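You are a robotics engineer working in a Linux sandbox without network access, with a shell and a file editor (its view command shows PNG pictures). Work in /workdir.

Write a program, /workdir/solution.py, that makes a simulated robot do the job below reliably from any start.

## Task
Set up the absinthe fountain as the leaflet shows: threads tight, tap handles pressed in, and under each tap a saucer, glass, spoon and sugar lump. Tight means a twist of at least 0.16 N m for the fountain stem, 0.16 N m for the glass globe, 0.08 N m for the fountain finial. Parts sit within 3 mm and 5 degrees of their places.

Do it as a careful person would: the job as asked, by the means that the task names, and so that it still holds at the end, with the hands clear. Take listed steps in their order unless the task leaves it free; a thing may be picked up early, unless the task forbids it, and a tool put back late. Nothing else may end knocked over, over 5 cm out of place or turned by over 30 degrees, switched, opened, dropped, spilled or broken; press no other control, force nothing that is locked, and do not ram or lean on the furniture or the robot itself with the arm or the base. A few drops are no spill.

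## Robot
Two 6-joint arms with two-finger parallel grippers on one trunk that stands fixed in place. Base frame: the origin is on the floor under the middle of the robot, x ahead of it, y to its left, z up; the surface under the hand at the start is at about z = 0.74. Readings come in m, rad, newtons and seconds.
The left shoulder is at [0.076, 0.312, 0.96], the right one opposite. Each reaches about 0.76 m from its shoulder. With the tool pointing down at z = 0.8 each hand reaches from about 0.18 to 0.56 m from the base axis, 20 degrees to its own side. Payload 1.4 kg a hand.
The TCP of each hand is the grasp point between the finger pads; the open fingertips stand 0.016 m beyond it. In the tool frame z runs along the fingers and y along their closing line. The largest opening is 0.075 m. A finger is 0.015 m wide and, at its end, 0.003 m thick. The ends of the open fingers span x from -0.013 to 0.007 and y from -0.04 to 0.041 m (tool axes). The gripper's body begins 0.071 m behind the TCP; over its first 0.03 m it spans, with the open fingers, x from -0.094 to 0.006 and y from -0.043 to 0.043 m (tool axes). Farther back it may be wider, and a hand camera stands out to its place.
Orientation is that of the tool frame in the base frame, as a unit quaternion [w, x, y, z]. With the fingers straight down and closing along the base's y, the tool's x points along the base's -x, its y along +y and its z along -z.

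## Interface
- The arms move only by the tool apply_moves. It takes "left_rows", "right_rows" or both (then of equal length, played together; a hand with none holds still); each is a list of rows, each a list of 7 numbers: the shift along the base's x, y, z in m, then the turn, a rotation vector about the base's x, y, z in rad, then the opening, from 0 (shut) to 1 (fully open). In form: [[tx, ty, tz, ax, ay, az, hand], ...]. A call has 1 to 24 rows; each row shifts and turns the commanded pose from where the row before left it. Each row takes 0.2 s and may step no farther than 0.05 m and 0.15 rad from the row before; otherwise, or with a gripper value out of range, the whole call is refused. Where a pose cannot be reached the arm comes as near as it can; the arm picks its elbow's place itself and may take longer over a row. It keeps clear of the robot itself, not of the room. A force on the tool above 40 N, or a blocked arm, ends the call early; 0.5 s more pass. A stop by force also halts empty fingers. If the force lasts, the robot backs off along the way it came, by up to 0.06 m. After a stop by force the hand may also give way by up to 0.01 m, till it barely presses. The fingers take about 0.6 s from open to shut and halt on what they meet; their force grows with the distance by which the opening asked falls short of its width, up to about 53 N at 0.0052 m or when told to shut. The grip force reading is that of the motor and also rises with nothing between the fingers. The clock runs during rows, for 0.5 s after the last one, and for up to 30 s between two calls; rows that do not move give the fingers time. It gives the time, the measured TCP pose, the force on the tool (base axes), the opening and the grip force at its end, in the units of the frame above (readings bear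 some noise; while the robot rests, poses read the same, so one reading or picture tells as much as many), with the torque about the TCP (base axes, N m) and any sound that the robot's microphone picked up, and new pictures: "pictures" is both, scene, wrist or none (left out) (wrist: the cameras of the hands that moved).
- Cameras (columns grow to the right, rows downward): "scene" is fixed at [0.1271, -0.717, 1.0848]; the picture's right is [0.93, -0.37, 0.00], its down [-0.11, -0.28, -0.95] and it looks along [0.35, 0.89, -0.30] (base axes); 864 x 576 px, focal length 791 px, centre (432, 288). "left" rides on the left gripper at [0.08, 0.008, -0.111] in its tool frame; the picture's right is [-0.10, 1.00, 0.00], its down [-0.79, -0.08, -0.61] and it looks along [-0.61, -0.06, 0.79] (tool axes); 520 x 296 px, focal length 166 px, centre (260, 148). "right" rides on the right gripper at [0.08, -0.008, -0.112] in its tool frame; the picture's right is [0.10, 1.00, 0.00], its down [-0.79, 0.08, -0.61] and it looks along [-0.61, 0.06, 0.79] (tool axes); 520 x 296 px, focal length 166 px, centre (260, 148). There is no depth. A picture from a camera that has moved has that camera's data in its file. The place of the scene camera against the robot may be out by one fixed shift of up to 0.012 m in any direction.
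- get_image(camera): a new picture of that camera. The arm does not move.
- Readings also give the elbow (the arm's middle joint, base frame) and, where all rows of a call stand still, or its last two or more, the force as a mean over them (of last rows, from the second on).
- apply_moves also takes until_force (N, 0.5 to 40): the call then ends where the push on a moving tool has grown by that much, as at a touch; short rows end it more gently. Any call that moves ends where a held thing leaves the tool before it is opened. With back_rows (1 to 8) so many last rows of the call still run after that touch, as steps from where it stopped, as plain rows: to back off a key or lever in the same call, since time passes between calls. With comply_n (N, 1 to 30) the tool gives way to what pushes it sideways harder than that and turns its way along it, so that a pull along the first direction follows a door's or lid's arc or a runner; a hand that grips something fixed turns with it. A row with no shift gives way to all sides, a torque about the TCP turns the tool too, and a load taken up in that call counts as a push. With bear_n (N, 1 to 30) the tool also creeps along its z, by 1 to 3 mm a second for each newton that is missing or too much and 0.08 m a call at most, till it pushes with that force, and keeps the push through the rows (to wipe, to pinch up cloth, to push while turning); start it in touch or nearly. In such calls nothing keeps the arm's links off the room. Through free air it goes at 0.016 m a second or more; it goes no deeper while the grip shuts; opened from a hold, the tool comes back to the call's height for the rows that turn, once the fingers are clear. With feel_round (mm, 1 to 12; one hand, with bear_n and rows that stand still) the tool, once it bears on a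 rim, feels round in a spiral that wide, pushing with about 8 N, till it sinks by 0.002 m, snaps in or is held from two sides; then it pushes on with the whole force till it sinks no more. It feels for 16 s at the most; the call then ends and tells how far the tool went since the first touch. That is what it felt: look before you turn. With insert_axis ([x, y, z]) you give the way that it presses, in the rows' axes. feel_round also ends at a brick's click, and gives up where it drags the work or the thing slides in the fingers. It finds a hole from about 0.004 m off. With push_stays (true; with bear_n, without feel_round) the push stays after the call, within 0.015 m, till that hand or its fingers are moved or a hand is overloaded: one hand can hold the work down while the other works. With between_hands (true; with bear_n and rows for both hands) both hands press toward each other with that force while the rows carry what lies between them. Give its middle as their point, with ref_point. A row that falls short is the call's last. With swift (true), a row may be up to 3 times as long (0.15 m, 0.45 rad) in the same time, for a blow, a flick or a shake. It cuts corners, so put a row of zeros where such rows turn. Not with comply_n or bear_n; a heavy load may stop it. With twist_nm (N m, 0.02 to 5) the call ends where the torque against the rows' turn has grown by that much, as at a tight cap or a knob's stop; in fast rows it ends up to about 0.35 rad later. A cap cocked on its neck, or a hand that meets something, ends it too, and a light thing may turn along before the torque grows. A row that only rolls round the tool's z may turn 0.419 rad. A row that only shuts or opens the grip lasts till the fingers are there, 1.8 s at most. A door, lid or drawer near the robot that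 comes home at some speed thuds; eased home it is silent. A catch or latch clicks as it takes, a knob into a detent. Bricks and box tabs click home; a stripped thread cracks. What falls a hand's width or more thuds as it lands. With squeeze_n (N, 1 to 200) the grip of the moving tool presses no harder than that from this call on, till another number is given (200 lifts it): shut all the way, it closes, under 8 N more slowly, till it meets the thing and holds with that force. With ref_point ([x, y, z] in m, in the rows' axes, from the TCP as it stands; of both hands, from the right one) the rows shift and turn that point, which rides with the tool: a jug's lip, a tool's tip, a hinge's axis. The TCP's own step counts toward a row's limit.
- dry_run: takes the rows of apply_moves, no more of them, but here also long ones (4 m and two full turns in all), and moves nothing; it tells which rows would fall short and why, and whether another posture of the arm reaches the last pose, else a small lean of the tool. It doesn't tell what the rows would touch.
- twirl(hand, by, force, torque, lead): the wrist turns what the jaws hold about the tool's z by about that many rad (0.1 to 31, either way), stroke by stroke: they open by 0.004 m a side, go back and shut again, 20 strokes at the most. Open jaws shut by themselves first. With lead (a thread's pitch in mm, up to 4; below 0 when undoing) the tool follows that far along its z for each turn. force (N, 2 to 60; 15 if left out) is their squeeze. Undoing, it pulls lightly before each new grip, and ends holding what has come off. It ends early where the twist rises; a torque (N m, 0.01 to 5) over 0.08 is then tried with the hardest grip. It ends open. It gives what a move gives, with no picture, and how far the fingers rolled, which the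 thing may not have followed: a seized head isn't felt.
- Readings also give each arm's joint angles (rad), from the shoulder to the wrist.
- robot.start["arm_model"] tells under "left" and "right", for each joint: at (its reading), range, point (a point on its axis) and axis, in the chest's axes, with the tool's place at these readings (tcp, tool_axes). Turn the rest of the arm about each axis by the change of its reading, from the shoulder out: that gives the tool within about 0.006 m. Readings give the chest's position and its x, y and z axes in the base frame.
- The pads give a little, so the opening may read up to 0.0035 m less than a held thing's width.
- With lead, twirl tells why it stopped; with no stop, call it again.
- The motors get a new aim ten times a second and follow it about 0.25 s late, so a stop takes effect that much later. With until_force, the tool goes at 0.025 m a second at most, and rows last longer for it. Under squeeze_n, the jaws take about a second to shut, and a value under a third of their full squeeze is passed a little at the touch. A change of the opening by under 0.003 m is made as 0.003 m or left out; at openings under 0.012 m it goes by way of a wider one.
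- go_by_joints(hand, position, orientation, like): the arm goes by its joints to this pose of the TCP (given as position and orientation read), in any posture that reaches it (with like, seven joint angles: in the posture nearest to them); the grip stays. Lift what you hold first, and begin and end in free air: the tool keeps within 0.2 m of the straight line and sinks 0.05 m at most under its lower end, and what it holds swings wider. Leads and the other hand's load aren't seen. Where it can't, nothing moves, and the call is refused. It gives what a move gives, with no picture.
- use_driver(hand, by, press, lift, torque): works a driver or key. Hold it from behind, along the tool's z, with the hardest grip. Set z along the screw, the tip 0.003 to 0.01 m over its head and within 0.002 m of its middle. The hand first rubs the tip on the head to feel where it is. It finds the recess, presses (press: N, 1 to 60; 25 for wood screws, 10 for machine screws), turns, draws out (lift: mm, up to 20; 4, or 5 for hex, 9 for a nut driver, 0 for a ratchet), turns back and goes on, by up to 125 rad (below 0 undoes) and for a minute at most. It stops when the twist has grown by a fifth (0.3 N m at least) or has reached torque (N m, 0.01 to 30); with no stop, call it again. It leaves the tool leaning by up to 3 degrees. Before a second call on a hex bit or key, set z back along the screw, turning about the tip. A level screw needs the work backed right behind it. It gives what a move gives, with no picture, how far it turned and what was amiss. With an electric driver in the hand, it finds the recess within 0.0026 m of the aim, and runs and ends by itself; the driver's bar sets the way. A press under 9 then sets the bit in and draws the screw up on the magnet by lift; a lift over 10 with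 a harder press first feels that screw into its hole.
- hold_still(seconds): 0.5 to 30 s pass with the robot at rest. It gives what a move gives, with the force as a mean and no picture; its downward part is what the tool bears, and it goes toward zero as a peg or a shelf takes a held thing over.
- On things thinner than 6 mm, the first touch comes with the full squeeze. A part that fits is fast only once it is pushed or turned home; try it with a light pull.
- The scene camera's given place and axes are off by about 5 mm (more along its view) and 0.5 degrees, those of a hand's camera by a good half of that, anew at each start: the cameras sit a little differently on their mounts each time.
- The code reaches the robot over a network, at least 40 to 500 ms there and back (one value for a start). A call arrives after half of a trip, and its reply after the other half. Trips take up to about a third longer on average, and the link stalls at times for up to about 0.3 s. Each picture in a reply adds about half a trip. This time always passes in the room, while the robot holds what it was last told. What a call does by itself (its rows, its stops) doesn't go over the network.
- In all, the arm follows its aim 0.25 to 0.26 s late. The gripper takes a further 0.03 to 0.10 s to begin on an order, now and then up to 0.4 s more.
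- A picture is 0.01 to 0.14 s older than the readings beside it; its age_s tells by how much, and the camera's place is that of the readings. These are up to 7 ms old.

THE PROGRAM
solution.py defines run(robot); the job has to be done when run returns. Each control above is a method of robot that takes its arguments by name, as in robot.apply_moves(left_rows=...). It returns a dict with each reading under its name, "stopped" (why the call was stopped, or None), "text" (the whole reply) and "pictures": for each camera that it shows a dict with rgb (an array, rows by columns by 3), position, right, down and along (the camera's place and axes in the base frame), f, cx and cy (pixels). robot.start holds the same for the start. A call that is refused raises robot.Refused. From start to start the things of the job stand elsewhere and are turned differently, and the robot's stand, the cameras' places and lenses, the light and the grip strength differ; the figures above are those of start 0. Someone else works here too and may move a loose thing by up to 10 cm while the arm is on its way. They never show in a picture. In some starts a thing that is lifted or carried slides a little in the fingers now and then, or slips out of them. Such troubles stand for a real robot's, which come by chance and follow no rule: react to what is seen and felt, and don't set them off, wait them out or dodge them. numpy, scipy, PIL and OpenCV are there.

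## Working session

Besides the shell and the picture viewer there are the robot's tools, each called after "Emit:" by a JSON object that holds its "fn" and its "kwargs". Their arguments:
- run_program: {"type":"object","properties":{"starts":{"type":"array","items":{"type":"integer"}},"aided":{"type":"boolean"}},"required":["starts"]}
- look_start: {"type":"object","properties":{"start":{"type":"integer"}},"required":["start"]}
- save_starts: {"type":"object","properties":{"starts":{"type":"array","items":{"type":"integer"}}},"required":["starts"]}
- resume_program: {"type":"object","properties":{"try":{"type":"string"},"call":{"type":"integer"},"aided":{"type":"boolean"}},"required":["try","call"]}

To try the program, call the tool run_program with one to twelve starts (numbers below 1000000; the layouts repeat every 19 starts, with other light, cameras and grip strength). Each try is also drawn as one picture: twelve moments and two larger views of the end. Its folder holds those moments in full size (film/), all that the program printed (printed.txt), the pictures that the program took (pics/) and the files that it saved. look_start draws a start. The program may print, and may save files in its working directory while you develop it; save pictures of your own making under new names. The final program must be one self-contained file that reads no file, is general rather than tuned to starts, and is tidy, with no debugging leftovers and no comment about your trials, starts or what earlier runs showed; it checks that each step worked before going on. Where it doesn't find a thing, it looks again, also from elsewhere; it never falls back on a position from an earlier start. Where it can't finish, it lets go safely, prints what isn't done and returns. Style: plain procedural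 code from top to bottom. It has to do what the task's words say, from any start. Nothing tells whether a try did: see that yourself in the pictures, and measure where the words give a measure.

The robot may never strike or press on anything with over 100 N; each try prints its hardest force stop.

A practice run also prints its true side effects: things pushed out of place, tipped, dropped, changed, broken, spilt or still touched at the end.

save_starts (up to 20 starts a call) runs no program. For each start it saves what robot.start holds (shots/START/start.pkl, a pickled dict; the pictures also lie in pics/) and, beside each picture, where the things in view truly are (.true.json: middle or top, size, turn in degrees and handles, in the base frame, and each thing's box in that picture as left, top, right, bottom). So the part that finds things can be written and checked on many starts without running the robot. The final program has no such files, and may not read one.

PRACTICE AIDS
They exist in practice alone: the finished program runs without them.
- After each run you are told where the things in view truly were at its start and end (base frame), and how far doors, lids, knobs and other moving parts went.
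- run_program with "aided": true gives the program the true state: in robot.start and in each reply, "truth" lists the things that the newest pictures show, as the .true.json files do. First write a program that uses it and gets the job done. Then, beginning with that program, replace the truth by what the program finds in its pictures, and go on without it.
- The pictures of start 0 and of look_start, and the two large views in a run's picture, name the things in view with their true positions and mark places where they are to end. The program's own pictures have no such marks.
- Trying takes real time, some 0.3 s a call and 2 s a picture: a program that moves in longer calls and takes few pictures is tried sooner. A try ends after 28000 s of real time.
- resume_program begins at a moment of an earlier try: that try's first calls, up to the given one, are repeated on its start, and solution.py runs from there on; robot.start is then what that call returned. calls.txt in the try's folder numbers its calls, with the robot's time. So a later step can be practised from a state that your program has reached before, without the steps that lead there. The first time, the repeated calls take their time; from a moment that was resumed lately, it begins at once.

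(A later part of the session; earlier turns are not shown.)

```bash
cd /workdir; cat src/handle.py
```

```text
SQUEEZE = {"stem": 60, "bar": 40, "washer": 6, "globe": 60, "glass": 40, "sugar": 6}
TWIST_GRIP = {"stem": 1.4, "globe": 0.47, "finial": 1.0}


def joints_for(hand, T):
    q, reach = solve(hand, T)
    if np.min(reach) < -0.03:
        raise Trouble(f"a pose is out of the {hand} arm's reach")
    return q


def set_fingers(hand, opening, **options):
    send(hand, [aimed(hand)] * 3, opening, **options)


def withdraw(hand, opening, shifts):
    """Opens the fingers and draws them straight away."""
    T = tool(hand)
    set_fingers(hand, opening)
    follow(hand, solve(hand, shifted(T, shifts))[0], 0.3)


def get_clear(hand, opening=0.0):
    """Draws an empty hand out of a tight place."""
    if not S.held[hand] and (opening or clearance(hand, joints(hand), partner=False)[0] < 0.006):
        find_aim(hand)
        opening = min(max(opening, gap(hand) + 0.008), MAX_GAP)
        way = way_out(hand, tool(hand), opening)
        withdraw(hand, opening, way.shifts if way else np.outer((0.02, 0.04), unit(0.3 * up() - tool(hand)[:3, 2])))


def give_up_grip(thing, hand, grip, way, why):
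    """Backs away from a thing, which is then to be looked for anew and taken another way."""
    S.failures.append(thing.pose @ grip.frame)
    withdraw(hand, grip.opening, way.empty)
    lose(family(thing)[-1], why)


def reach_round(thing, hand, grip, way, from_afar=True):
    """Brings the open fingers round a thing, looking at it anew on the way there."""
    park(other(hand))
    thing.pose, S.gap[hand], views = way.place, grip.opening, []
    back = -(way.place @ grip.frame)[:3, 2]
    shifts = way.empty[-1] + np.array([0.05 * (back + up()), 0.07 * up(), 0.07 * back, 0.03 * (back + up())])
    q, reach = solve(hand, shifted(way.place @ grip.frame, shifts))
    for shift in [*shifts[(reach > 0) & (clearance(hand, q) > 0.02) & from_afar][:1], way.empty[-1]]:
        travel(hand, joints_for(hand, shifted(thing.pose @ grip.frame, shift)))
        views.append(look(hand))
        check_neighbours(thing, views[-1:])
        check_place(thing, views)
        if norm(carry(thing.pose, grip.contact) - carry(way.place, grip.contact)) > 0.008 or difference(thing.shape, way.place, thing.pose)[1] > 0.12:
            raise Trouble(f"the {thing.name} lies otherwise than was thought")
    settle(hand, joints_for(hand, shifted(thing.pose @ grip.frame, way.empty[-1])), tolerance=0.0015)
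    stopped = follow(hand, joints_for(hand, shifted(thing.pose @ grip.frame, np.r_[way.empty[::-1], [np.zeros(3)]])), 0.3)
    goal = joints_for(hand, thing.pose @ grip.frame)
    if stopped or not settle(hand, goal, tolerance=0.0015) and norm((tool(hand) - fk(hand, goal))[:3, 3]) > 0.004:
        give_up_grip(thing, hand, grip, way, "could not be reached")
    check_place(thing, views + [snap(hand)], 0.002)
    settle(hand, joints_for(hand, thing.pose @ grip.frame))


def has_hold(hand, width):
    return max(0.9 * width - 0.005, 0.4 * width) < gap(hand) < 1.1 * width + 0.004


def grasp(thing, move):
    hand, grip = move.hand, move.grip
    reach_round(thing, hand, grip, move.start)
    if lies_flat(thing):
        follow(hand, joints_for(hand, thing.pose @ grip.frame), 0.25, 2.5)
    set_fingers(hand, 0, squeeze_n=SQUEEZE.get(thing.kind, 30))
    log("  shut, expected %.1f" % (grip.width * 1000), felt(hand))  # dev
    if not has_hold(hand, grip.width):
        give_up_grip(thing, hand, grip, move.start, "was not between the fingers")
    grip.width, thing.home = gap(hand), thing.pose if thing.home is None else thing.home
    thing.in_hand = inv(tool(hand)) @ thing.pose
    thing.in_hand[1, 3] -= carry(thing.in_hand, grip.contact)[1]
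    thing.hand, thing.grip, thing.planned, S.held[hand], S.taken = hand, grip, move.end, thing, thing
    thing.parent, thing.done, thing.sought, thing.turned = None, False, False, 0.0


def pick(thing, move):
    grasp(thing, move)
    T = tool(move.hand)
    follow(move.hand, solve(move.hand, shifted(T, move.start.loaded))[0], 0.3)
    check_hold(thing, [look(move.hand)])
    if has_slid(thing, move.start):
        S.failures.append(T)


def over(thing, place, heights):
    """Joint angles that hold a thing at heights over a place."""
    return joints_for(thing.hand, shifted(place, np.multiply.outer(heights, up())) @ inv(thing.in_hand))


def height_over(thing, place):
    return (world_pose(thing)[:3, 3] - place[:3, 3]) @ up()


def lower(thing, place, height, tolerance=0.0008):
    """Brings a held thing's foot straight up or down, and then precisely, to a height over a place; tells whether it met nothing."""
    follow(thing.hand, over(thing, place, np.linspace(height_over(thing, place), height, 5)[1:]), 0.25)
    return settle(thing.hand, over(thing, place, height), thing.in_hand[:3, 3], tolerance)


def lift_off(thing, way):
    """Lifts a thing that is still held near its place straight up to the top of its way down."""
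    top = way.loaded[-1] @ up()
    rise = min(top + 0.004 - height_over(thing, way.place), top + 0.03)
    if thing.hand and rise > 0 and norm(horizontal(middle(thing) - way.origin)) < 0.1:
        follow(thing.hand, solve(thing.hand, shifted(tool(thing.hand), np.outer(np.linspace(0, rise, 8)[1:], up())))[0], 0.25)


def creep(thing, place, bottom):
    """Lowers a held thing in short, corrected steps till it is down at a height over a place or rests on something.

    It gives how far aside its foot was at the last free step.
    """
    top = height_over(thing, place)
    heights = np.linspace(top, bottom - 0.003, max(int((top - bottom) / 0.0017), 0) + 4)
    goals, foot = over(thing, place, heights), world_pose(thing)[:3, 3] - place[:3, 3]
    for last, goal, height in zip(goals, goals[1:], heights[1:]):
        free = height_over(thing, place)
        nudge(thing.hand, goal, thing.in_hand[:3, 3], goal - last)
        if height_over(thing, place) < free - 0.001:
            foot = world_pose(thing)[:3, 3] - place[:3, 3]
        if not bottom < height_over(thing, place) < height + 0.0035 or norm(horizontal(held_back(thing.hand, thing.in_hand[:3, 3]))) > 0.011:
            break
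    return horizontal(foot)


def touch_down(thing, place):
    """Feels at what height a held thing meets its place, and centres it there; gives the place at that height.

    The arm gives way at a slant as it hands over a weight, so a heavy thing is set down anew till it lands in the middle.
    """
    creep(thing, place, -0.003)
    log("  crept", (world_pose(thing)[:3, 3] - place[:3, 3]) * 1000, felt(thing.hand))  # dev
    place = shifted(place, min(height_over(thing, place), 0.003) * up())
    q, weight = over(thing, place, 0.0), 9.81 * thing.shape.mass * (thing.shape.mass > 0.1)
    J = jacobian(thing.hand, q, place[:3, 3])[3:]
    slant = J / STIFFNESS @ J[2]
    lead = 0.0012 * horizontal(slant) / slant[2] * (weight > 0)
    for _ in range(4):
        lower(thing, shifted(place, lead), 0.0012, 0.0006)
        log("  centred", (world_pose(thing)[:3, 3] - place[:3, 3]) * 1000, felt(thing.hand))  # dev
        if weight:
            follow(thing.hand, q, 0.25, weight, carry(place, thing.shape.weight_at))
        miss = horizontal(world_pose(thing)[:3, 3] - place[:3, 3])
        log("  landed", miss * 1000)  # dev
        if norm(miss) < 0.001:
            break
        lead -= 0.6 * miss * (weight > 0)
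    return place


def feel_in(thing, place, mouth):
    """Dabs a held thing on the likeliest spots round its place till it sinks past the mouth; gives the place as it was felt, or None."""
    spots = 0.0013 * rng.normal(size=(400, 2)) @ S.table[:3, :2].T
    odds, spot = np.ones(len(spots)), np.zeros(3)
    for _ in range(7):
        aside = spot + creep(thing, shifted(place, spot), mouth - 0.003)
        log("  dab", spot * 1000, aside * 1000, "h %.1f mouth %.1f" % (height_over(thing, place) * 1000, mouth * 1000), felt(thing.hand))  # dev
        if height_over(thing, place) < mouth - 0.0025:
            return shifted(place, (spot + aside * (thing.grip.contact[2] < 0.06)) / 2)
        odds *= 0.15 + 0.85 * ramp(norm(spots - aside, axis=1), 0.0007, 0.0016)
        spot = spots[((norm(spots - spots[:, None], axis=2) < 0.001) @ odds).argmax()]
        lower(thing, shifted(place, spot), height_over(thing, place) + 0.003)
    return None


def slide_to(thing, place, height, push=0.0):
    """Moves a held thing straight down to a height over a place, if need be under a push; tells whether it got there."""
    if height_over(thing, place) > height + 0.002:
        q = over(thing, place, np.linspace(height_over(thing, place), height, 4)[1:])
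        follow(thing.hand, q, 0.25, push, place[:3, 3])
        if push:
            follow(thing.hand, q[-1], 0.25)
        log("  at %.1f push %.1f" % (height * 1000, push), (world_pose(thing)[:3, 3] - place[:3, 3]) * 1000, felt(thing.hand))  # dev
    return height_over(thing, place) < height + 0.0035 + 0.1 * height


def insert(thing, place, mouth):
    """Takes a held thing from just over the mouth down to its place; gives that place as it was felt."""
    felt_place, guided = feel_in(thing, place, mouth), thing.grip.contact[2] < 0.06
    for height in [*np.arange(mouth - 0.018, 0.004, -0.025), 0]:
        if felt_place is None:
            break
        down = slide_to(thing, felt_place, height)
        if guided:
            felt_place = shifted(felt_place, 0.7 * horizontal(world_pose(thing)[:3, 3] - felt_place[:3, 3]))
            down = down or slide_to(thing, felt_place, height, 1.5 + 9.81 * thing.shape.mass)
        if not down:
            felt_place = feel_in(thing, felt_place, height_over(thing, place))
    if felt_place is None:
        raise Trouble(f"the {thing.name} did not go in")
    return felt_place


def release(thing, place, way, drop=None):
    """Leaves a held thing at its place; unless it is to drop the last bit, the weight of a heavy one is handed over before the fingers open."""
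    hand, q = thing.hand, over(thing, place, drop or 0.0)
    let_go(thing)
    if thing.shape.mass > 0.1 and drop:
        send(hand, [motor_aim(hand, q)] * 2, thing.grip.opening)
    elif thing.shape.mass > 0.1:
        follow(hand, q, 0.25)
        log("  handed", (carry(tool(hand), thing.in_hand[:3, 3]) - place[:3, 3]) * 1000, felt(hand))  # dev
    thing.pose = place
    withdraw(hand, thing.grip.opening, way.empty)


def has_slid(thing, way, leeway=1.0):
    """Whether a held thing sits otherwise in the fingers than it did when its way was planned."""
    shift, turn = difference(thing.shape, way.in_hand, thing.in_hand)
    return shift > 0.008 * leeway or turn > 0.12 * leeway


def approach(thing, where):
    """How a held thing gets from here to a site, with a clear path to the top of its way down; or None."""
    park(other(thing.hand))
    way = landing(thing, where)
    if not way and norm(thing.planned.origin - where.origin) < 0.002 and not has_slid(thing, thing.planned, 0.5):
        way = thing.planned
    if way:
        way.path = plan_route(thing.hand, over(thing, way.place, way.loaded[-1] @ up()), 0.027)
    return way if way and way.path is not None else None


def check_carried(thing, way, views):
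    check_hold(thing, views)
    if has_slid(thing, way):
        raise Trouble(f"the {thing.name} moved in the fingers")


def put_down(thing, way):
    hand = thing.hand
    go(hand, way.path, 0.8)
    send(hand, [aimed(hand)])
    views = side_views(thing, way, middle(thing), [], 1 if thing.shape.centre[2] > 0.05 else 0)
    check_carried(thing, way, views)
    check_neighbours(thing, views)
    if not lower(thing, way.place, 0.0005, 0.0012) and height_over(thing, way.place) > 0.006 and thing.faults < 3:
        thing.faults, thing.grip.faults = thing.faults + 1, 2
        raise Trouble(f"the {thing.name} met something over the table")
    release(thing, way.place, way)
    thing.pose = shifted(thing.pose, ((way.origin - way.place[:3, 3]) @ up()) * up())
    check_place(thing, [look(hand)], 0.004)


def let_down(hand):
    """Lowers what a hand holds till it rests on something, and lets go of it there."""
    for _ in range(60):
        T = tool(hand)
        if not S.held[hand] or held_back(hand, np.zeros(3))[2] < -0.008:
            break
        send(hand, [motor_aim(hand, solve(hand, shifted(T, -depth * up()))[0]) for depth in (0.004, 0.008, 0.012)])
    if S.held[hand]:
        let_go(S.held[hand])
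    get_clear(hand)


def post_helper(thing, way, point, skip, sight):
    """Brings the other hand's camera to where it sees a point across another line of sight; tells whether it could."""
    hand, helper = thing.hand, other(thing.hand)
    T = way.place @ inv(thing.in_hand)
    facing = solve(hand, shifted(T, np.array([np.zeros(3), way.empty[-1]])))[0]
    add_thing("seated", thing.shape, way.place)
    goal = viewpoint(helper, point, 0.35, [sight, -sight], [*skip, "seated"], facing=facing)
    del S.things["seated"]
    path = None if goal is None else plan_route(helper, goal, 0.02)
    if path is not None:
        go(helper, path)
        send(helper, [aimed(helper)])
    return path is not None


def side_views(thing, way, point, skip, count, posted=False):
    """Pictures of a held thing and a point near it: by the other hand from new sides and, if posted, from where it is, then by its own."""
    helper = other(thing.hand)
    views = [snap(helper)] if posted else []
    for _ in range(count):
        eye = views[-1].pose[:3, 3] if views else carry(tool(thing.hand), S.mount[thing.hand][:3, 3])
        if post_helper(thing, way, point, skip, horizontal(eye - point)):
            views.append(snap(helper))
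    return views + [snap(thing.hand)]


def align(thing, parent, views):
    """Fits a held thing and what it is to go on together, starting from several heights."""
    pairs = [(holding(thing), resting(parent)) for _ in range(3)]
    for (carried, base), lift in zip(pairs, (0, 0.003, -0.003)):
        carried.place = carried.start @ pose(p=lift * EZ)
        fit([carried, base], views, (0.005, 0.003, 0.002, 0.001, 0.0005, 0.0003), 0.0015)
    carried, base = max(pairs, key=lambda pair: pair[0].support + pair[1].support)
    note("align", thing, carried, views); note("align", parent, base, views)  # dev
    if not borne_out(parent, base):
        lose(family(parent)[-1], "is not where it was")
    thing.in_hand = carried.place
    shift_thing(parent, base.place)


def fit_on_seat(thing, start, views, coarse):
    """Fits a thing and what it sits on together."""
    placed = guess(thing.shape, start, doubt(start, 0.003, 0.003, 0.04, 0.08, up()), [thing.name])
    placed.base = resting(thing.parent, 0.001 if thing.parent.parent else 0.003)
    fit([placed, placed.base], views, (0.008, 0.006, 0.004, 0.002, 0.001, 0.0005, 0.0003)[0 if coarse else 2:], 0.0012)
    note("inspect", thing, placed, views); note("inspect", thing.parent, placed.base, views)  # dev
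    placed.seen = placed.counts.max(initial=0) >= 15 and placed.support > SEAT_SUPPORT.get(thing.kind, 0.22)
    placed.found, seat = thing.parent.pose @ inv(placed.base.place) @ placed.place, thing.parent.pose @ thing.seat
    waist = thing.shape.centre[2] * EZ * (thing.kind != "guard")
    placed.off, placed.turned = carry(placed.found, waist) - carry(seat, waist), difference(thing.shape, seat, placed.found)[1]
    if thing.kind == "handle":
        placed.turned = max(placed.turned, 1.7 * abs(bar_skew(thing.parent, placed.base.place)))
    log("  off", placed.off * 1000, "%.1f deg" % (placed.turned * 57.3))  # dev
    return placed


def inspect(thing, views):
    """Fits a thing that has been left on its seat, from more sides if in doubt; gives how far it is off sideways and upward (m), and turned (rad)."""
    placed = fit_on_seat(thing, thing.pose, views, False)
    if not placed.seen or norm(placed.off) > 0.0018 or placed.turned > 0.04 or FITTINGS[thing.kind].drop and len(views) < 4:
        skip = [t.name for t in S.things.values() if t in family(thing) or thing in family(t)]
        views = views[-3:] + (find_bar(thing.parent) if thing.kind == "handle" else glance(middle(thing), 3, skip=skip))
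        placed = fit_on_seat(thing, thing.pose, views, not placed.seen)
    if placed.support < 0.36 and not thing.fast:
        turned = fit_on_seat(thing, seat_scan(thing, views, 0.012), views, False)
        placed = turned if turned.seen and turned.support > max(1.3 * placed.support, 0.27) else placed
    if not placed.seen:
        stays = borne_out(thing.parent, placed.base)
        if stays and thing.fast:
            return np.zeros(3), 0.0, 0.0
        if not thing.fast and (stays or not thing.parent.parent):
            thing.parent, thing.done = None, False
        lose(family(thing)[-1], "is not where it was put")
    shift_thing(thing, placed.found)
    return horizontal(placed.off), placed.off @ up(), placed.turned


def press(thing, place):
    """Pushes a held thing home, harder each time, till it is heard to snap in; the push is taken off again within the same move."""
    hand, q = thing.hand, over(thing, place, 0.0)
    for force in FITTINGS[thing.kind].push * np.array([0.7, 0.85, 1]):
        force = most_push(hand, q, force, place[:3, 3], MAX_BRIEF_LAG)
        stopped = send(hand, [motor_aim(hand, q, share * force, place[:3, 3]) for share in np.interp(np.arange(1, 25), [0, 10, 15, 24], [0, 1, 1, 0.05])])
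        log("  press %.1f" % force, (world_pose(thing)[:3, 3] - place[:3, 3]) * 1000, felt(hand))  # dev
        if thing.fast or stopped or height_over(thing, place) > 0.007:
            break
    if not thing.fast:
        raise Trouble(f"the {thing.name} did not snap in")


def bar_skew(bar, place):
    """By what angle the tap bar at a place is turned from the line of the plinth."""
    off = inv(bar.parent.pose @ bar.seat) @ place
    return np.arctan(off[1, 0] / off[0, 0])


def square_bar(bar, handle, place, way):
    """Turns the tap bar into line by a handle that is held fast in it, and gives the handle's new place.

    The push that this takes grows slowly, and is taken off again so that the hand does not spring aside as it opens.
    """
    hand, here, push = handle.hand, world_pose(handle), 0.0
    turn = turn_about(bar.pose[:3, 3], -bar_skew(bar, bar.pose) * up())
    shift_thing(bar, turn @ bar.pose)
    place, way.empty, sideways = turn @ place, way.empty @ turn[:3, :3].T, bar.pose[:3, 1]
    spin = turn_about(here[:3, 3], rotvec(place[:3, :3] @ here[:3, :3].T) @ up() * up())
    q = joints_for(hand, shifted(spin @ tool(hand), horizontal((place - here)[:3, 3])))
    lever = sideways @ jacobian(hand, q, place[:3, 3])[3:]
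    follow(hand, q, 0.25, 0.5, place[:3, 3])
    for _ in range(14):
        miss = (place - world_pose(handle))[:3, 3] @ sideways
        if abs(miss) < 0.0008:
            break
        push = np.clip(push + (miss + 0.0006 * np.sign(miss)) / (lever / STIFFNESS @ lever), -4, 4)
        send(hand, [motor_aim(hand, q, 0.5, place[:3, 3]) + push * lever / STIFFNESS] * 2)
    follow(hand, joints(hand), 0.25)
    log("  squared", np.degrees(rotvec(turn[:3, :3])), "push %.1f" % push, _, (world_pose(handle) - place)[:3, 3] * 1000, felt(hand))  # dev
    return place


def straighten(handle):
    """Takes hold of a handle that is fast in the tap bar once more, and turns it and the bar into line; gives the hand that did it."""
    bar, skip = handle.parent, [t.name for t in family(handle.parent)]
    here = site(handle.shape, handle.pose, 0.002, skip)
    there = site(handle.shape, turn_about(bar.pose[:3, 3], -bar_skew(bar, bar.pose) * up()) @ handle.pose, 0.002, skip)
    move = direct_move(handle, here, there, {hand: hold_costs(hand, handle, there) for hand in HANDS})
    if move is None:
        return []
    log("===== straighten", told(move))  # dev
    grasp(handle, move)
    place = min(like_places(handle.shape, bar.pose @ handle.seat), key=lambda place: norm(place - handle.pose))
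    release(handle, square_bar(bar, handle, place, move.start), move.start)
    handle.parent = bar
    return [move.hand]


def start_thread(thing, place):
    """Turns a held part onto its thread under a light push, and makes sure that a pull no longer lifts it; gives where it then stands."""
    hand, foot = thing.hand, place[:3, 3]
    places = place @ pose(axis_turn(2, -np.linspace(0, FITTINGS[thing.kind].start, 9)))
    q = joints_for(hand, places @ inv(thing.in_hand))
    follow(hand, q, 0.3, 5 + 9.81 * thing.shape.mass, foot)
    low = height_over(thing, place)
    log("  turned", (world_pose(thing)[:3, 3] - place[:3, 3]) * 1000, felt(hand))  # dev
    follow(hand, q[-1], 0.25, -3.5, foot)
    log("  pulled", (world_pose(thing)[:3, 3] - place[:3, 3]) * 1000, felt(hand))  # dev
    if height_over(thing, place) > low + 0.003:
        raise Trouble(f"the {thing.name} did not catch its thread")
    return places


def twist_on(thing, hand):
    """The twist with which a thing resists a clockwise turn; a high one is the mean of three readings."""
    twists = []
    while len(twists) < (3 if sum(twists) > 0.07 else 1):
        if twists:
            send(hand, [aimed(hand)])
        twists.append((S.now[hand + "_moment"] + np.cross(tool(hand)[:3, 3] - thing.pose[:3, 3], S.now[hand + "_force"])) @ up())
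    return np.mean(twists)


def turn_once(thing, stroke, twists):
    """Grips a started part, turns it through one stroke and brings the open fingers back; tells how often it stood firm.

    The fingers squeeze so lightly that they slip before the work is moved. Work that stands loose is held still by a push.
    """
    how, hand, grip, firm, loose = FITTINGS[thing.kind], stroke.hand, stroke.grip, 0, thing.parent.kind == "lid"
    slips = (np.array(twists) > 0.12).sum()
    set_fingers(hand, 0, squeeze_n=min(TWIST_GRIP[thing.kind] / grip.width * 1.06 ** min(slips, 8), 60))
    if not has_hold(hand, grip.width):
        give_up_grip(thing, hand, grip, stroke, "was not between the fingers")
    sink = np.clip(0.0002 * stroke.angles, 0, max(height_over(thing, thing.parent.pose @ thing.seat), 0))
    q = joints_for(hand, thing.pose @ pose(axis_turn(2, -stroke.angles), -np.outer(sink, EZ)) @ grip.frame)
    for first in range(1, len(q), 2):
        last, near_end = min(first + 1, len(q) - 1), thing.turned > 2 * np.pi * how.turns
        follow(hand, q[first:last + 1], 0.8, how.bear if near_end else min(how.bear, 9), thing.pose[:3, 3])
        thing.turned += stroke.angles[last] - stroke.angles[first - 1]
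        if loose and norm(horizontal((tool(hand) - fk(hand, q[last]))[:3, 3])) > 0.0075:
            break
        twists.append(twist_on(thing, hand))
        firm += near_end and twists[-1] > 1.25 * how.thread + np.clip(np.median(twists), 0, 0.05)
        if firm + stroke.firm == 2:
            break
    log("  stroke", "%.1f" % (thing.turned / 6.283), " ".join("%.2f" % t for t in twists[-(last + 1) // 2:]), (tool(hand)[:3, 3] - fk(hand, q[last])[:3, 3]) * 1000, felt(hand))  # dev
    follow(hand, q[last], 0.25)
    thing.pose = shifted(thing.pose, -sink[last] * up())
    if loose:
        shift_thing(thing.parent, shifted(thing.parent.pose, horizontal((tool(hand) - fk(hand, q[last]))[:3, 3])))
    set_fingers(hand, grip.opening)
    follow(hand, joints_for(hand, thing.pose @ pose(axis_turn(2, -stroke.angles[last::-1])) @ grip.frame), 0.9)
    if loose:
        check_place(thing, [look(hand)])
    return firm


def tighten(thing):
    """Screws a started part down, stroke by stroke, till it has twice stood firm against well over the twist that it needs."""
    stroke, twists = turning_grip(thing, FITTINGS[thing.kind].bear), []
    hand, grip, stroke.firm = stroke.hand, stroke.grip, 0
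    log("===== tighten", thing.name, hand, "c%.1f" % stroke.cost, grip.contact * 1000, len(stroke.angles), "pitch %.0f" % np.degrees(np.arcsin(-grip.frame[2, 2])))  # dev
    reach_round(thing, hand, grip, stroke)
    for _ in range(int(60 / stroke.angles[-1])):
        stroke.firm += turn_once(thing, stroke, twists)
        if stroke.firm == 2:
            break
        settle(hand, joints_for(hand, thing.pose @ grip.frame), tolerance=0.0015, tries=2)
    withdraw(hand, grip.opening, stroke.empty)
    if stroke.firm < 2:
        raise Trouble(f"the {thing.name} did not come tight")
    thing.fast = True
    return [hand]


def line_up(thing, parent, way, views, height):
    """Centres a held thing by sight at a height over its seat, and gives the seat's place."""
    before = parent.pose
    check_carried(thing, way, views)
    align(thing, parent, views)
    way.place = parent.pose @ inv(before) @ way.place
    settle(thing.hand, over(thing, way.place, height_over(thing, way.place)), thing.in_hand[:3, 3], 0.002)
    if not lower(thing, way.place, height, 0.0006) and height_over(thing, way.place) > height + 0.003:
        raise Trouble(f"the {thing.name} met something over its seat")
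    return way.place


def mount(thing, parent, way):
    """Carries a held thing over its seat, lines it up by sight, and leaves it there; gives the hands that can see it."""
    how, hand, mouth = FITTINGS[thing.kind], thing.hand, way.loaded[-1] @ up() - 0.012
    go(hand, way.path, 0.8)
    views = side_views(thing, way, way.place[:3, 3] + (mouth + 0.004) * up(), [parent.name], 1)
    point, hands = line_up(thing, parent, way, views, mouth + 0.004)[:3, 3] + (mouth + 0.004) * up(), [view.hand for view in views[::-1]]
    place = line_up(thing, parent, way, side_views(thing, way, point, [parent.name], how.feels, len(hands) > 1), mouth + 0.0029)
    if how.feels:
        place = insert(thing, place, mouth)
    if how.drop:
        lower(thing, way.place, how.drop)
        place = line_up(thing, parent, way, side_views(thing, way, way.place[:3, 3] + 0.005 * up(), [parent.name], 2), how.drop)
        log("  hover", (world_pose(thing)[:3, 3] - place[:3, 3]) * 1000, felt(hand))  # dev
    elif not how.feels:
        place = touch_down(thing, place)
    if how.push:
        press(thing, shifted(place, -how.stop * up()))
        place = square_bar(parent, thing, shifted(way.place, -how.stop * up()), way)
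    if how.start:
        park(other(hand))
        places = start_thread(thing, place)
        place, way.empty = places[-1], way.empty @ (places[-1] @ inv(place))[:3, :3].T
    release(thing, place, way, how.drop)
    return hands
```

```bash
cd /workdir; cat src/grip.py
```

```text
def across(low, high, width, cost=0.0):
    """A hold across a round part's axis, between two heights."""
    return (0, 0, low), (0, 0, high), EY, width, cost


HOLDS = {
    "stem": [across(29, 50, 18.2, 0.3), across(80, 100, 30.4), across(105, 150, 22, 0.5), across(155, 183, 17), across(204, 206, 28.8)],
    "bar": [((0, 0, 10), (0, 0, 12), (np.sin(a), np.cos(a), 0), 35.6, 0.0) for a in rad([-35, -20, 0, 20, 35])]
           + [((28, 0, 9.2), (45, 0, 9.2), (0, np.cos(a), np.sin(a)), 9.8, 1.5) for a in rad([-55, -30, 0, 30, 55, 90])],
    "washer": [across(1.5, 1.5, 31.8)],
    "globe": [across(1, 4, 50), across(133, 138, 65.6)],
    "handle": [((0, y, 20), (0, y, 28), EX, 21.6, 0.0) for y in (-2, 2)] + [((0, 0, 26), (0, 0, 29), EY, 5.4, 0.0), across(3, 7, 9, 2.0)],
    "guard": [across(106, 110, 13.4), across(106, 110, 13.4), across(60, 90, 5.8, 0.3)],
    "lid": [across(33, 34, 4.4)],
    "crowned lid": [across(44, 47, 21.6)],
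    "finial": [across(16, 19, 21.6), across(16, 19, 21.6), ((0, 0, 16.5), (0, 0, 16.5), EZ, 33, 2.0)],
    "saucer": [((0, 46, 14.5), (0, 48, 15.9), (0, -0.575, 0.818), 3.0, 0.0)],
    "glass": [across(84, 105, 62), across(84, 105, 62), across(116, 121, 67, 2.0)],
    "spoon": [((-62, 0, 1), (-50, 0, 1), EY, 10.2, 0.0), ((-22, 0, 1), (-14, 0, 1), EY, 42, 0.5)],
    "sugar": [((0, 0, 9), (0, 0, 12), EY, 15.6, 0.0)],
}
SPARES = {"saucer": (3.3, 4), "guard": (4, 6), "lid": (4, 6), "sugar": (4, 6)}
PAD = np.array([(x, 0, z) for z in (16, 13, 10, 7, 4, 0, -4, -9, -15, -22, -29) for x in np.linspace(6, -9 - 0.7 * (16 - z), 7)]) / 1000
CORNER_BALLS = [0, 4, 47, 53, 54, 58, 101, 107, -1]


def grips_of(thing, count=3600):
    """Many ways to hold a kind of thing: tool poses in its frame, with widths, openings and costs.

    For a flat thing some of them skim the plane that it lies on with a corner of the fingertips.
    """
    kind = thing.kind
    if (thing.name, kind) not in S.grips:
        choice = rng.integers(len(HOLDS[kind]), size=count)
        low, high, closing, width, cost = (np.array(column, float)[choice] for column in zip(*HOLDS[kind]))
        contact, closing = (low + rng.uniform(size=(count, 1)) * (high - low)) / 1000, unit(closing) * rng.choice([-1, 1], (count, 1))
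        R = tool_frame(np.cross(closing, rng.normal(size=(count, 3))), closing)
        depth = rng.choice([0.0145, 0.013, 0.012, 0.01, 0.008, 0.005, 0.001, -0.003], count)
        aside = np.where(rng.uniform(size=count) < 0.35, rng.uniform(0.0, 0.003, count), 0.25 * depth - 0.005)
        skims, slope = (kind in ("washer", "spoon")) & (R[:, 2, 2] < -0.7) & (rng.uniform(size=count) < 0.4), R[:, 2, 0]
        aside[skims] = (-0.0015 - 0.006 * np.clip(slope / 0.15, -1, 1))[skims]
        depth[skims] = 0.016 + (contact[:, 2] - 0.0004 - slope * aside + np.minimum(0.006 * slope, -0.009 * slope))[skims] / R[skims, 2, 2]
        frames = pose(R, contact - R[..., 0] * aside[:, None] - R[..., 2] * depth[:, None])
        width, spare = width / 1000, rng.choice(SPARES.get(kind, (3.5, 5, 7, 7, 11)), count) / 1000

        def room(points):
            return pieces_distance(thing.shape.pieces, carry(frames, points).reshape(-1, 3)).reshape(count, -1)

        bite = room(np.concatenate([PAD + np.outer(side * width / 2, EY)[:, None] for side in (-1, 1)], 1)).min(1)
        width, opening = width - 2 * bite, np.minimum(width - 2 * bite + 2 * spare, MAX_GAP)
        free = (room(hand_balls("left", opening)) - HAND_RADII).min(1)
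        kept = (np.abs(bite) < (0.003 if kind in ("stem", "glass") else 0.0012)) & (free > (0.001 if kind in SPARES else 0.003))
        cost = cost + 4 * ramp(depth, 0.007, 0.016) ** 3 + 0.3 * ramp(depth, 0.002, -0.004) + 0.8 * ramp(free, 0.009, 0.003) + (0.5 + 300 * aside) * (aside > 0)
        cost += 1.5 * (kind == "bar") * (width > 0.03) * ramp(R[:, 2, 2], -0.7, -0.45)
        S.grips[thing.name, kind] = Bag(frames=frames[kept], contact=contact[kept], width=width[kept], opening=opening[kept],
                                        cost=cost[kept], skims=skims[kept])
    return S.grips[thing.name, kind]


def lies_flat(thing):
    return carry(inv(S.table), middle(thing))[2] < 0.004


def grip_number(grips, k):
    return Bag(frame=grips.frames[k], contact=grips.contact[k], width=grips.width[k], opening=grips.opening[k], number=k, faults=0)


def like_places(form, place, count=24):
    """The places at which a thing looks the same as at this one."""
    count = form.folds or count
    return place @ pose(axis_turn(2, np.arange(count) * 2 * np.pi / count))


def site(form, place, entry=None, skip=(), turn=0.0, slack=((0, 0),), push=0.0, count=24):
    """Where a thing is or is to go.

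    It comes straight down from the height of the entry, may touch the things in skip and has then to be turned clockwise or pushed.
    Slack lists the tilts and heights at which it may be let go.
    """
    choices = [(shifted(like, lift * up()) @ turn_about(form.centre, tilt * EX), lift, 6 * abs(tilt) + 100 * lift)
               for (tilt, lift), like in product(slack, like_places(form, place, count))]
    places, lifts, costs = map(np.array, zip(*choices))
    checks = [pose(p=np.outer((entry or 0.02) - lifts, up()))]
    checks += [np.broadcast_to(turn_about(place[:3, 3], -turn * up()), places.shape)] * (turn > 0)
    return Bag(origin=place[:3, 3], places=places, costs=costs, checks=checks, entry=entry, skip=skip, turn=turn, push=push)


def strain(form, places, contact, closing):
    """The cost of the turning load that a thing's weight puts on a grip."""
    moment = 9.81 * form.mass * np.cross(form.weight_at - contact, places[..., 2, :3])
    twisting = np.abs((moment * closing).sum(-1))
    return 5 * twisting + 25 * np.maximum(twisting - 0.12, 0) + 2 * norm(moment, axis=-1)


def posture_cost(q, reach):
    return 1.5 * ramp(reach, 0.25, 0) ** 2 + 0.15 * (q[..., 4] - np.pi / 2) ** 2 + 0.08 * q[..., 5] ** 2


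def over_table(hand, T, openings):
    """A quick measure of how far the hand keeps off the table's top."""
    corners = carry(inv(S.table) @ T, hand_balls(hand, openings)[:, CORNER_BALLS])
    return (np.maximum(corners[..., 2], corners[..., 1] - TABLE_HALF[1]) - HAND_RADII[CORNER_BALLS]).min(1)


def hold_table(hand, thing, where, grips, allowed, most=1200):
    """The cost of holding a thing at each of a site's places with each of the grips."""
    costs = np.full((len(where.places), len(grips.cost)), np.inf)
    T = where.places[:, None] @ grips.frames[allowed]
    q, reach = solve(hand, T)
    p, g = np.nonzero(reach > 0)
    T, q, reach, g = T[p, g], q[p, g], reach[p, g], allowed[g]
    for check in where.checks:
        reach = np.minimum(reach, solve(hand, check[p] @ T)[1])
    cost = where.costs[p] + grips.cost[g] / 2 + strain(thing.shape, where.places[p], grips.contact[g], grips.frames[g, :3, 1])
    for failed in S.failures:
        cost = cost + 2 * ramp(norm((T - failed)[:, :3] * (1, 1, 1, 5), axis=(1, 2)), 0.7, 0.2)
    if thing.kind == "sugar":
        cost = cost + 2 * ramp(carry(T, S.mount[hand][:3, 3])[:, 2] - where.origin[2], 0, -0.05)
    if where.push:
        torque = where.push * jacobian(hand, q, where.origin)[:, 5]
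        told = told_joints(hand, q, torque)
        reach, cost = np.minimum(reach, within_limits(told)), cost + 0.6 * norm(torque[:, 3:], axis=1)
    kept = np.nonzero((over_table(hand, T, grips.opening[g]) > 0) & (reach > 0))[0]
    kept = kept[np.argsort((cost + posture_cost(q, reach))[kept] + rng.exponential(1.0, len(kept)))[:3 * most]]
    for some in np.split(kept, range(most // 2, len(kept), most // 2)):
        if len(some) and np.isfinite(costs).sum() < most / 4:
            spare = np.minimum(reach[some], laden_room(hand, q[some], thing.shape, where.places[p[some]], MAX_LAG if where.entry else MAX_LIFT_LAG))
            room = clearance(hand, q[some], grips.opening[g[some]], (thing.name,), load=None, partner=False)
            if thing.shape.size < 0.06:
                room = np.minimum(room, clearance(hand, q[some], grips.width[g[some]], (thing.name,), load=None, partner=False))
            total = cost[some] + posture_cost(q[some], spare) + 2 * ramp(room, 0.008, 0) ** 3
            if where.push:
                total += 4 * ramp(trunk_room(hand, arm_balls(hand, told[some], 0.02)), 0.008, -0.025)
            costs[p[some], g[some]] = np.where((room > 0) & (spare > 0), total, np.inf)
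    return costs


def hold_costs(hand, thing, where, allowed=None, most=1200):
    """For each grip of a thing, the least cost of holding it so at a site, and at which of the site's places."""
    grips = grips_of(thing)
    allowed = np.arange(len(grips.cost)) if allowed is None else allowed
    costs = hold_table(hand, thing, where, grips, allowed[lies_flat(thing) | ~grips.skims[allowed]], most)
    return costs.min(0), where.places[costs.argmin(0)]


def passage(hand, thing, place, grip, where):
    """How the empty hand gets to a thing at a place, and how the thing gets away from there; or None."""
    T, kept = place @ grip.frame, (thing.pose, thing.in_hand, S.held[hand])
    thing.pose, S.held[hand] = place, None
    empty = way_out(hand, T, grip.opening)
    thing.in_hand, S.held[hand] = inv(grip.frame), thing
    loaded = None
    if empty and where.entry is None:
        loaded = way_out(hand, T, grip.width, True, where.skip)
    elif empty:
        rise = where.entry - (place[:3, 3] - where.origin) @ up()
        shifts = np.outer(np.linspace(0, rise, int(rise / 0.008) + 2)[1:], up())
        turned = [turn_about(place[:3, 3], -share * where.turn * up()) @ shifted(T, shifts[0]) for share in (0.3, 0.6, 1)]
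        q, reach = solve(hand, np.concatenate([shifted(T, shifts), turned]))
        room = min(clearance(hand, q, grip.width, load=None, partner=False).min(),
                   clearance(hand, q, grip.width, where.skip, partner=False).min())
        loaded = Bag(shifts=shifts, cost=posture_cost(q, reach).max() / 2 + 2 * ramp(room, 0.005, 0) ** 2) if reach.min() > 0 and room > 0.0005 else None
    thing.pose, thing.in_hand, S.held[hand] = kept
    return Bag(place=place, in_hand=inv(grip.frame), origin=where.origin, empty=empty.shifts, loaded=loaded.shifts, cost=empty.cost + loaded.cost) if loaded else None


def best_move(hand, thing, here, source, there, target, tries=14):
    """The best grip that works at two sites, given the hold costs of both."""
    grips, total, best = grips_of(thing), source[0] + target[0], None
    for _ in range(tries):
        k = total.argmin()
        if total[k] >= (best.cost - 1.2 if best else np.inf):
            break
        grip = grip_number(grips, k)
        start = passage(hand, thing, source[1][k], grip, here)
        end = start and passage(hand, thing, target[1][k], grip, there)
        if end and (not best or total[k] + start.cost + end.cost < best.cost):
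            best = Bag(hand=hand, grip=grip, start=start, end=end, site=there, onward=[], cost=total[k] + start.cost + end.cost)
        total = total + 0.5 * (norm(source[1][:, :3] @ grips.frames - source[1][k, :3] @ grip.frame, axis=(1, 2)) < 0.25)
        total[k] = np.inf
    return best


def direct_move(thing, here, there, targets):
    """The best move of a thing between two sites by either hand, given the hold costs at the second; or None."""
    moves = [best_move(hand, thing, here, hold_costs(hand, thing, here, np.nonzero(np.isfinite(target[0]))[0]), there, target)
             for hand, target in targets.items()]
    return min(filter(None, moves), key=lambda move: move.cost, default=None)


def free_spots(thing, lean=0.0, count=5000):
    """Places on the table, or in a recess of the plinth, where a thing could be put down, if need be leaning by an angle."""
    form, plinth = thing.shape, S.things["plinth"]
    rests = [pose(axis_turn(1, tilt)) @ rest for rest in form.rests[:2 if thing.hand or thing.pose[2, 2] < 0.9 else form.usual] for tilt in (-lean, lean)]
    rests = np.array([pose(p=-carry(rest, form.links[:, 0])[:, 2].min() * EZ) @ rest for rest in rests])
    x, y = (rng.uniform(-1, 1, (count, 2)) * TABLE_HALF).T
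    places = on_table(x, y, rng.uniform(-np.pi, np.pi, count), rests[rng.integers(len(rests), size=count)])
    points = carry(places, form.skin[::len(form.skin) // 50 + 1])
    local = carry(inv(S.table), points)
    inside = ((np.abs(local[..., :2]) < TABLE_HALF - 0.025).all(-1) | (local[..., 2] > 0.012)).all(1) & (local[..., 0].max(1) < TABLE_HALF[0] - 0.04)
    places = places[inside][room_for(points[inside], 0.0, (thing.name, "room")) > 0.015][:1200]
    places = places[room_for(carry(places, form.sparse), 0.0, (thing.name, "room")) > 0.015] if len(places) else places
    recesses = [plinth.pose @ at(x, 0, 15) for x in (-118, 118) if thing.kind in ("globe", "stem", "glass", "guard", "crowned lid")]
    return np.array([r for r in recesses if room_for(carry(r, form.skin), 0.0, (thing.name, "room", "plinth")) > 0.015] + list(places[:1000]))


def spot_site(thing, spot):
    return site(thing.shape, spot, 0.03, ("room", "plinth"), slack=[(0, 0), (0, 0.003), (0, 0.007)][:3 if thing.hand else 1])


def likely_grips(costs, count=60):
    return np.argsort(costs + rng.exponential(0.5, len(costs)))[:min(count, np.isfinite(costs).sum())]


def promise(thing, spots, holds, draws=50):
    """A quick guess at the cost of holding a thing at each of many spots with a grip that also works at another site."""
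    grips, result = grips_of(thing), np.full(len(spots), np.inf)
    spins = like_places(thing.shape, np.eye(4))
    for hand, (costs, _) in holds.items():
        if np.isfinite(costs).any():
            g = rng.choice(likely_grips(costs), (len(spots), draws))
            T = spots[:, None] @ spins[rng.integers(len(spins), size=g.shape)] @ grips.frames[g]
            q, reach = solve(hand, T)
            s, d = np.nonzero(reach > 0.05)
            cost = costs[g[s, d]] + posture_cost(q[s, d], reach[s, d]) + grips.cost[g[s, d]] / 2
            np.minimum.at(result, s, np.where(over_table(hand, T[s, d], grips.opening[g[s, d]]) > 0, cost, np.inf))
    return result


def link(thing, there, holds):
    """The hand that holds a thing best both at a site and at the one of the hold costs, with that cost and its hold costs there."""
    held = {hand: hold_costs(hand, thing, there, likely_grips(costs), 40) for hand, (costs, _) in holds.items()}
    hand = min(held, key=lambda hand: (held[hand][0] + holds[hand][0]).min())
    return Bag(hand=hand, held=held[hand], cost=(held[hand][0] + holds[hand][0]).min())


def plan_move(thing, goal, depth=1):
    """The next move that brings a thing to its goal: straight there, or to a free spot from which it gets on better."""
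    engaged = norm(thing.pose[:3, 3] - goal.origin) < 0.015
    here = site(thing.shape, thing.pose, goal.entry if engaged else None, goal.skip if engaged else (), count=36)
    targets = {hand: hold_costs(hand, thing, goal) for hand in HANDS}
    moves = [direct_move(thing, here, goal, targets)]
    for meant in thing.onward[-1:]:
        source, target = (hold_costs(meant.hand, thing, where, np.array([meant.grip.number])) for where in (here, goal))
        moves.append(best_move(meant.hand, thing, here, source, goal, target))
    best = min(filter(None, moves), key=lambda move: move.cost, default=None)
    limit = best.cost if best else np.inf
    if limit < 7 + 3 * len(thing.onward):
        return best
    sources, spots = {hand: hold_costs(hand, thing, here) for hand in HANDS}, free_spots(thing)
    for hand, source in sources.items():
        move = best_move(hand, thing, here, source, goal, hold_costs(hand, thing, goal, np.nonzero(np.isfinite(source[0]))[0]), 8)
        if move and move.cost < limit:
            best, limit = move, move.cost
    ahead, stops = promise(thing, spots, targets), []
    guesses = promise(thing, spots, sources) + ahead
    for k in np.argsort(guesses + rng.exponential(0.7, len(spots)))[:min(np.isfinite(guesses).sum(), 60)]:
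        there = spot_site(thing, spots[k])
        first = link(thing, there, sources)
        last = link(thing, there, targets) if first.cost < np.inf else first
        stops += [(first.cost + last.cost, there, first, last)] * bool(last.cost < np.inf)
        if len(stops) == 16:
            break
    for cost, there, first, last in sorted(stops, key=lambda stop: stop[0]):
        move = max(first.cost, last.cost) + 2.5 < limit and best_move(first.hand, thing, here, sources[first.hand], there, first.held, 6)
        onward = move and best_move(last.hand, thing, there, last.held, goal, targets[last.hand], 6)
        total = np.hypot(move.cost, onward.cost) + 2 if onward else np.inf
        if total < limit:
            best, limit, move.onward = move, total, [onward]
    if best is None and depth and any(np.isfinite(costs).any() for costs, _ in sources.values()):
        for k in np.argsort(ahead + 2 * (spots[:, 2, 2] < 0.9) + 4 * norm(spots[:, :3, 3] - thing.pose[:3, 3], axis=1) + rng.exponential(0.5, len(spots)))[:4]:
            best = best or plan_move(thing, spot_site(thing, spots[k]), 0)
    return best


def landing(thing, where):
    """How a held thing gets to a site with the grip as it is, or None."""
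    grip = thing.grip
    grip.frame = inv(thing.in_hand)
    single = Bag(frames=grip.frame[None], contact=grip.contact[None], width=np.array([grip.width]), opening=np.array([grip.opening]), cost=np.zeros(1))
    costs, best = hold_table(thing.hand, thing, where, single, np.arange(1))[:, 0], None
    for k in np.argsort(costs)[:8]:
        way = costs[k] < (best.cost - 0.3 if best else np.inf) and passage(thing.hand, thing, where.places[k], grip, where)
        if way and (not best or way.cost + costs[k] < best.cost):
            best, way.cost = way, way.cost + costs[k]
    return best


def turning_grip(thing, push):
    """The hand, the grip and the start of the best long clockwise stroke round a standing thing."""
    grips, step, best = grips_of(thing), rad(10), None
    some = np.nonzero((grips.width > 0.02) & (grips.opening > grips.width + 0.007))[0]
    some = some[np.argsort(grips.cost[some] + rng.exponential(0.5, len(some)))[:90]]
    places = thing.pose @ pose(axis_turn(2, -step * np.arange(36)))
    for hand in HANDS:
        q, reach = solve(hand, places[:, None] @ grips.frames[some])
        torque = push * jacobian(hand, q, thing.pose[:3, 3])[..., 5, :]
        good = (np.minimum(reach, 0.05 + within_limits(told_joints(hand, q, torque))) > 0.08) & (np.abs(q - np.roll(q, 1, 0)).max(-1) < 0.45)
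        if good.any():
            openings = np.broadcast_to(grips.opening[some], good.shape)[good]
            good[good] = clearance(hand, q[good], openings, (thing.name,), partner=False) > 0.003
        runs = np.cumprod([np.roll(good, -k, 0) for k in range(18)], 0)
        effort = (runs * [np.roll(posture_cost(q, reach) + 0.6 * norm(torque[..., 3:], axis=-1), -k, 0) for k in range(18)]).max(0)
        costs = 60 / (runs.sum(0) + 0.1) + grips.cost[some] + effort
        for start, k in zip(*np.unravel_index(np.argsort(costs, None)[:12], costs.shape)):
            grip, count = grip_number(grips, some[k]), runs[:, start, k].sum()
            way = count > 3 and costs[start, k] < (best.cost if best else np.inf) and way_out(hand, places[start] @ grip.frame, grip.opening)
            if way and (not best or costs[start, k] + way.cost < best.cost):
                best = Bag(hand=hand, grip=grip, place=places[start], empty=way.shifts, angles=step * np.arange(count), cost=costs[start, k] + way.cost)
    if best is None:
        raise Trouble(f"no hand can turn the {thing.name}")
    return best
```

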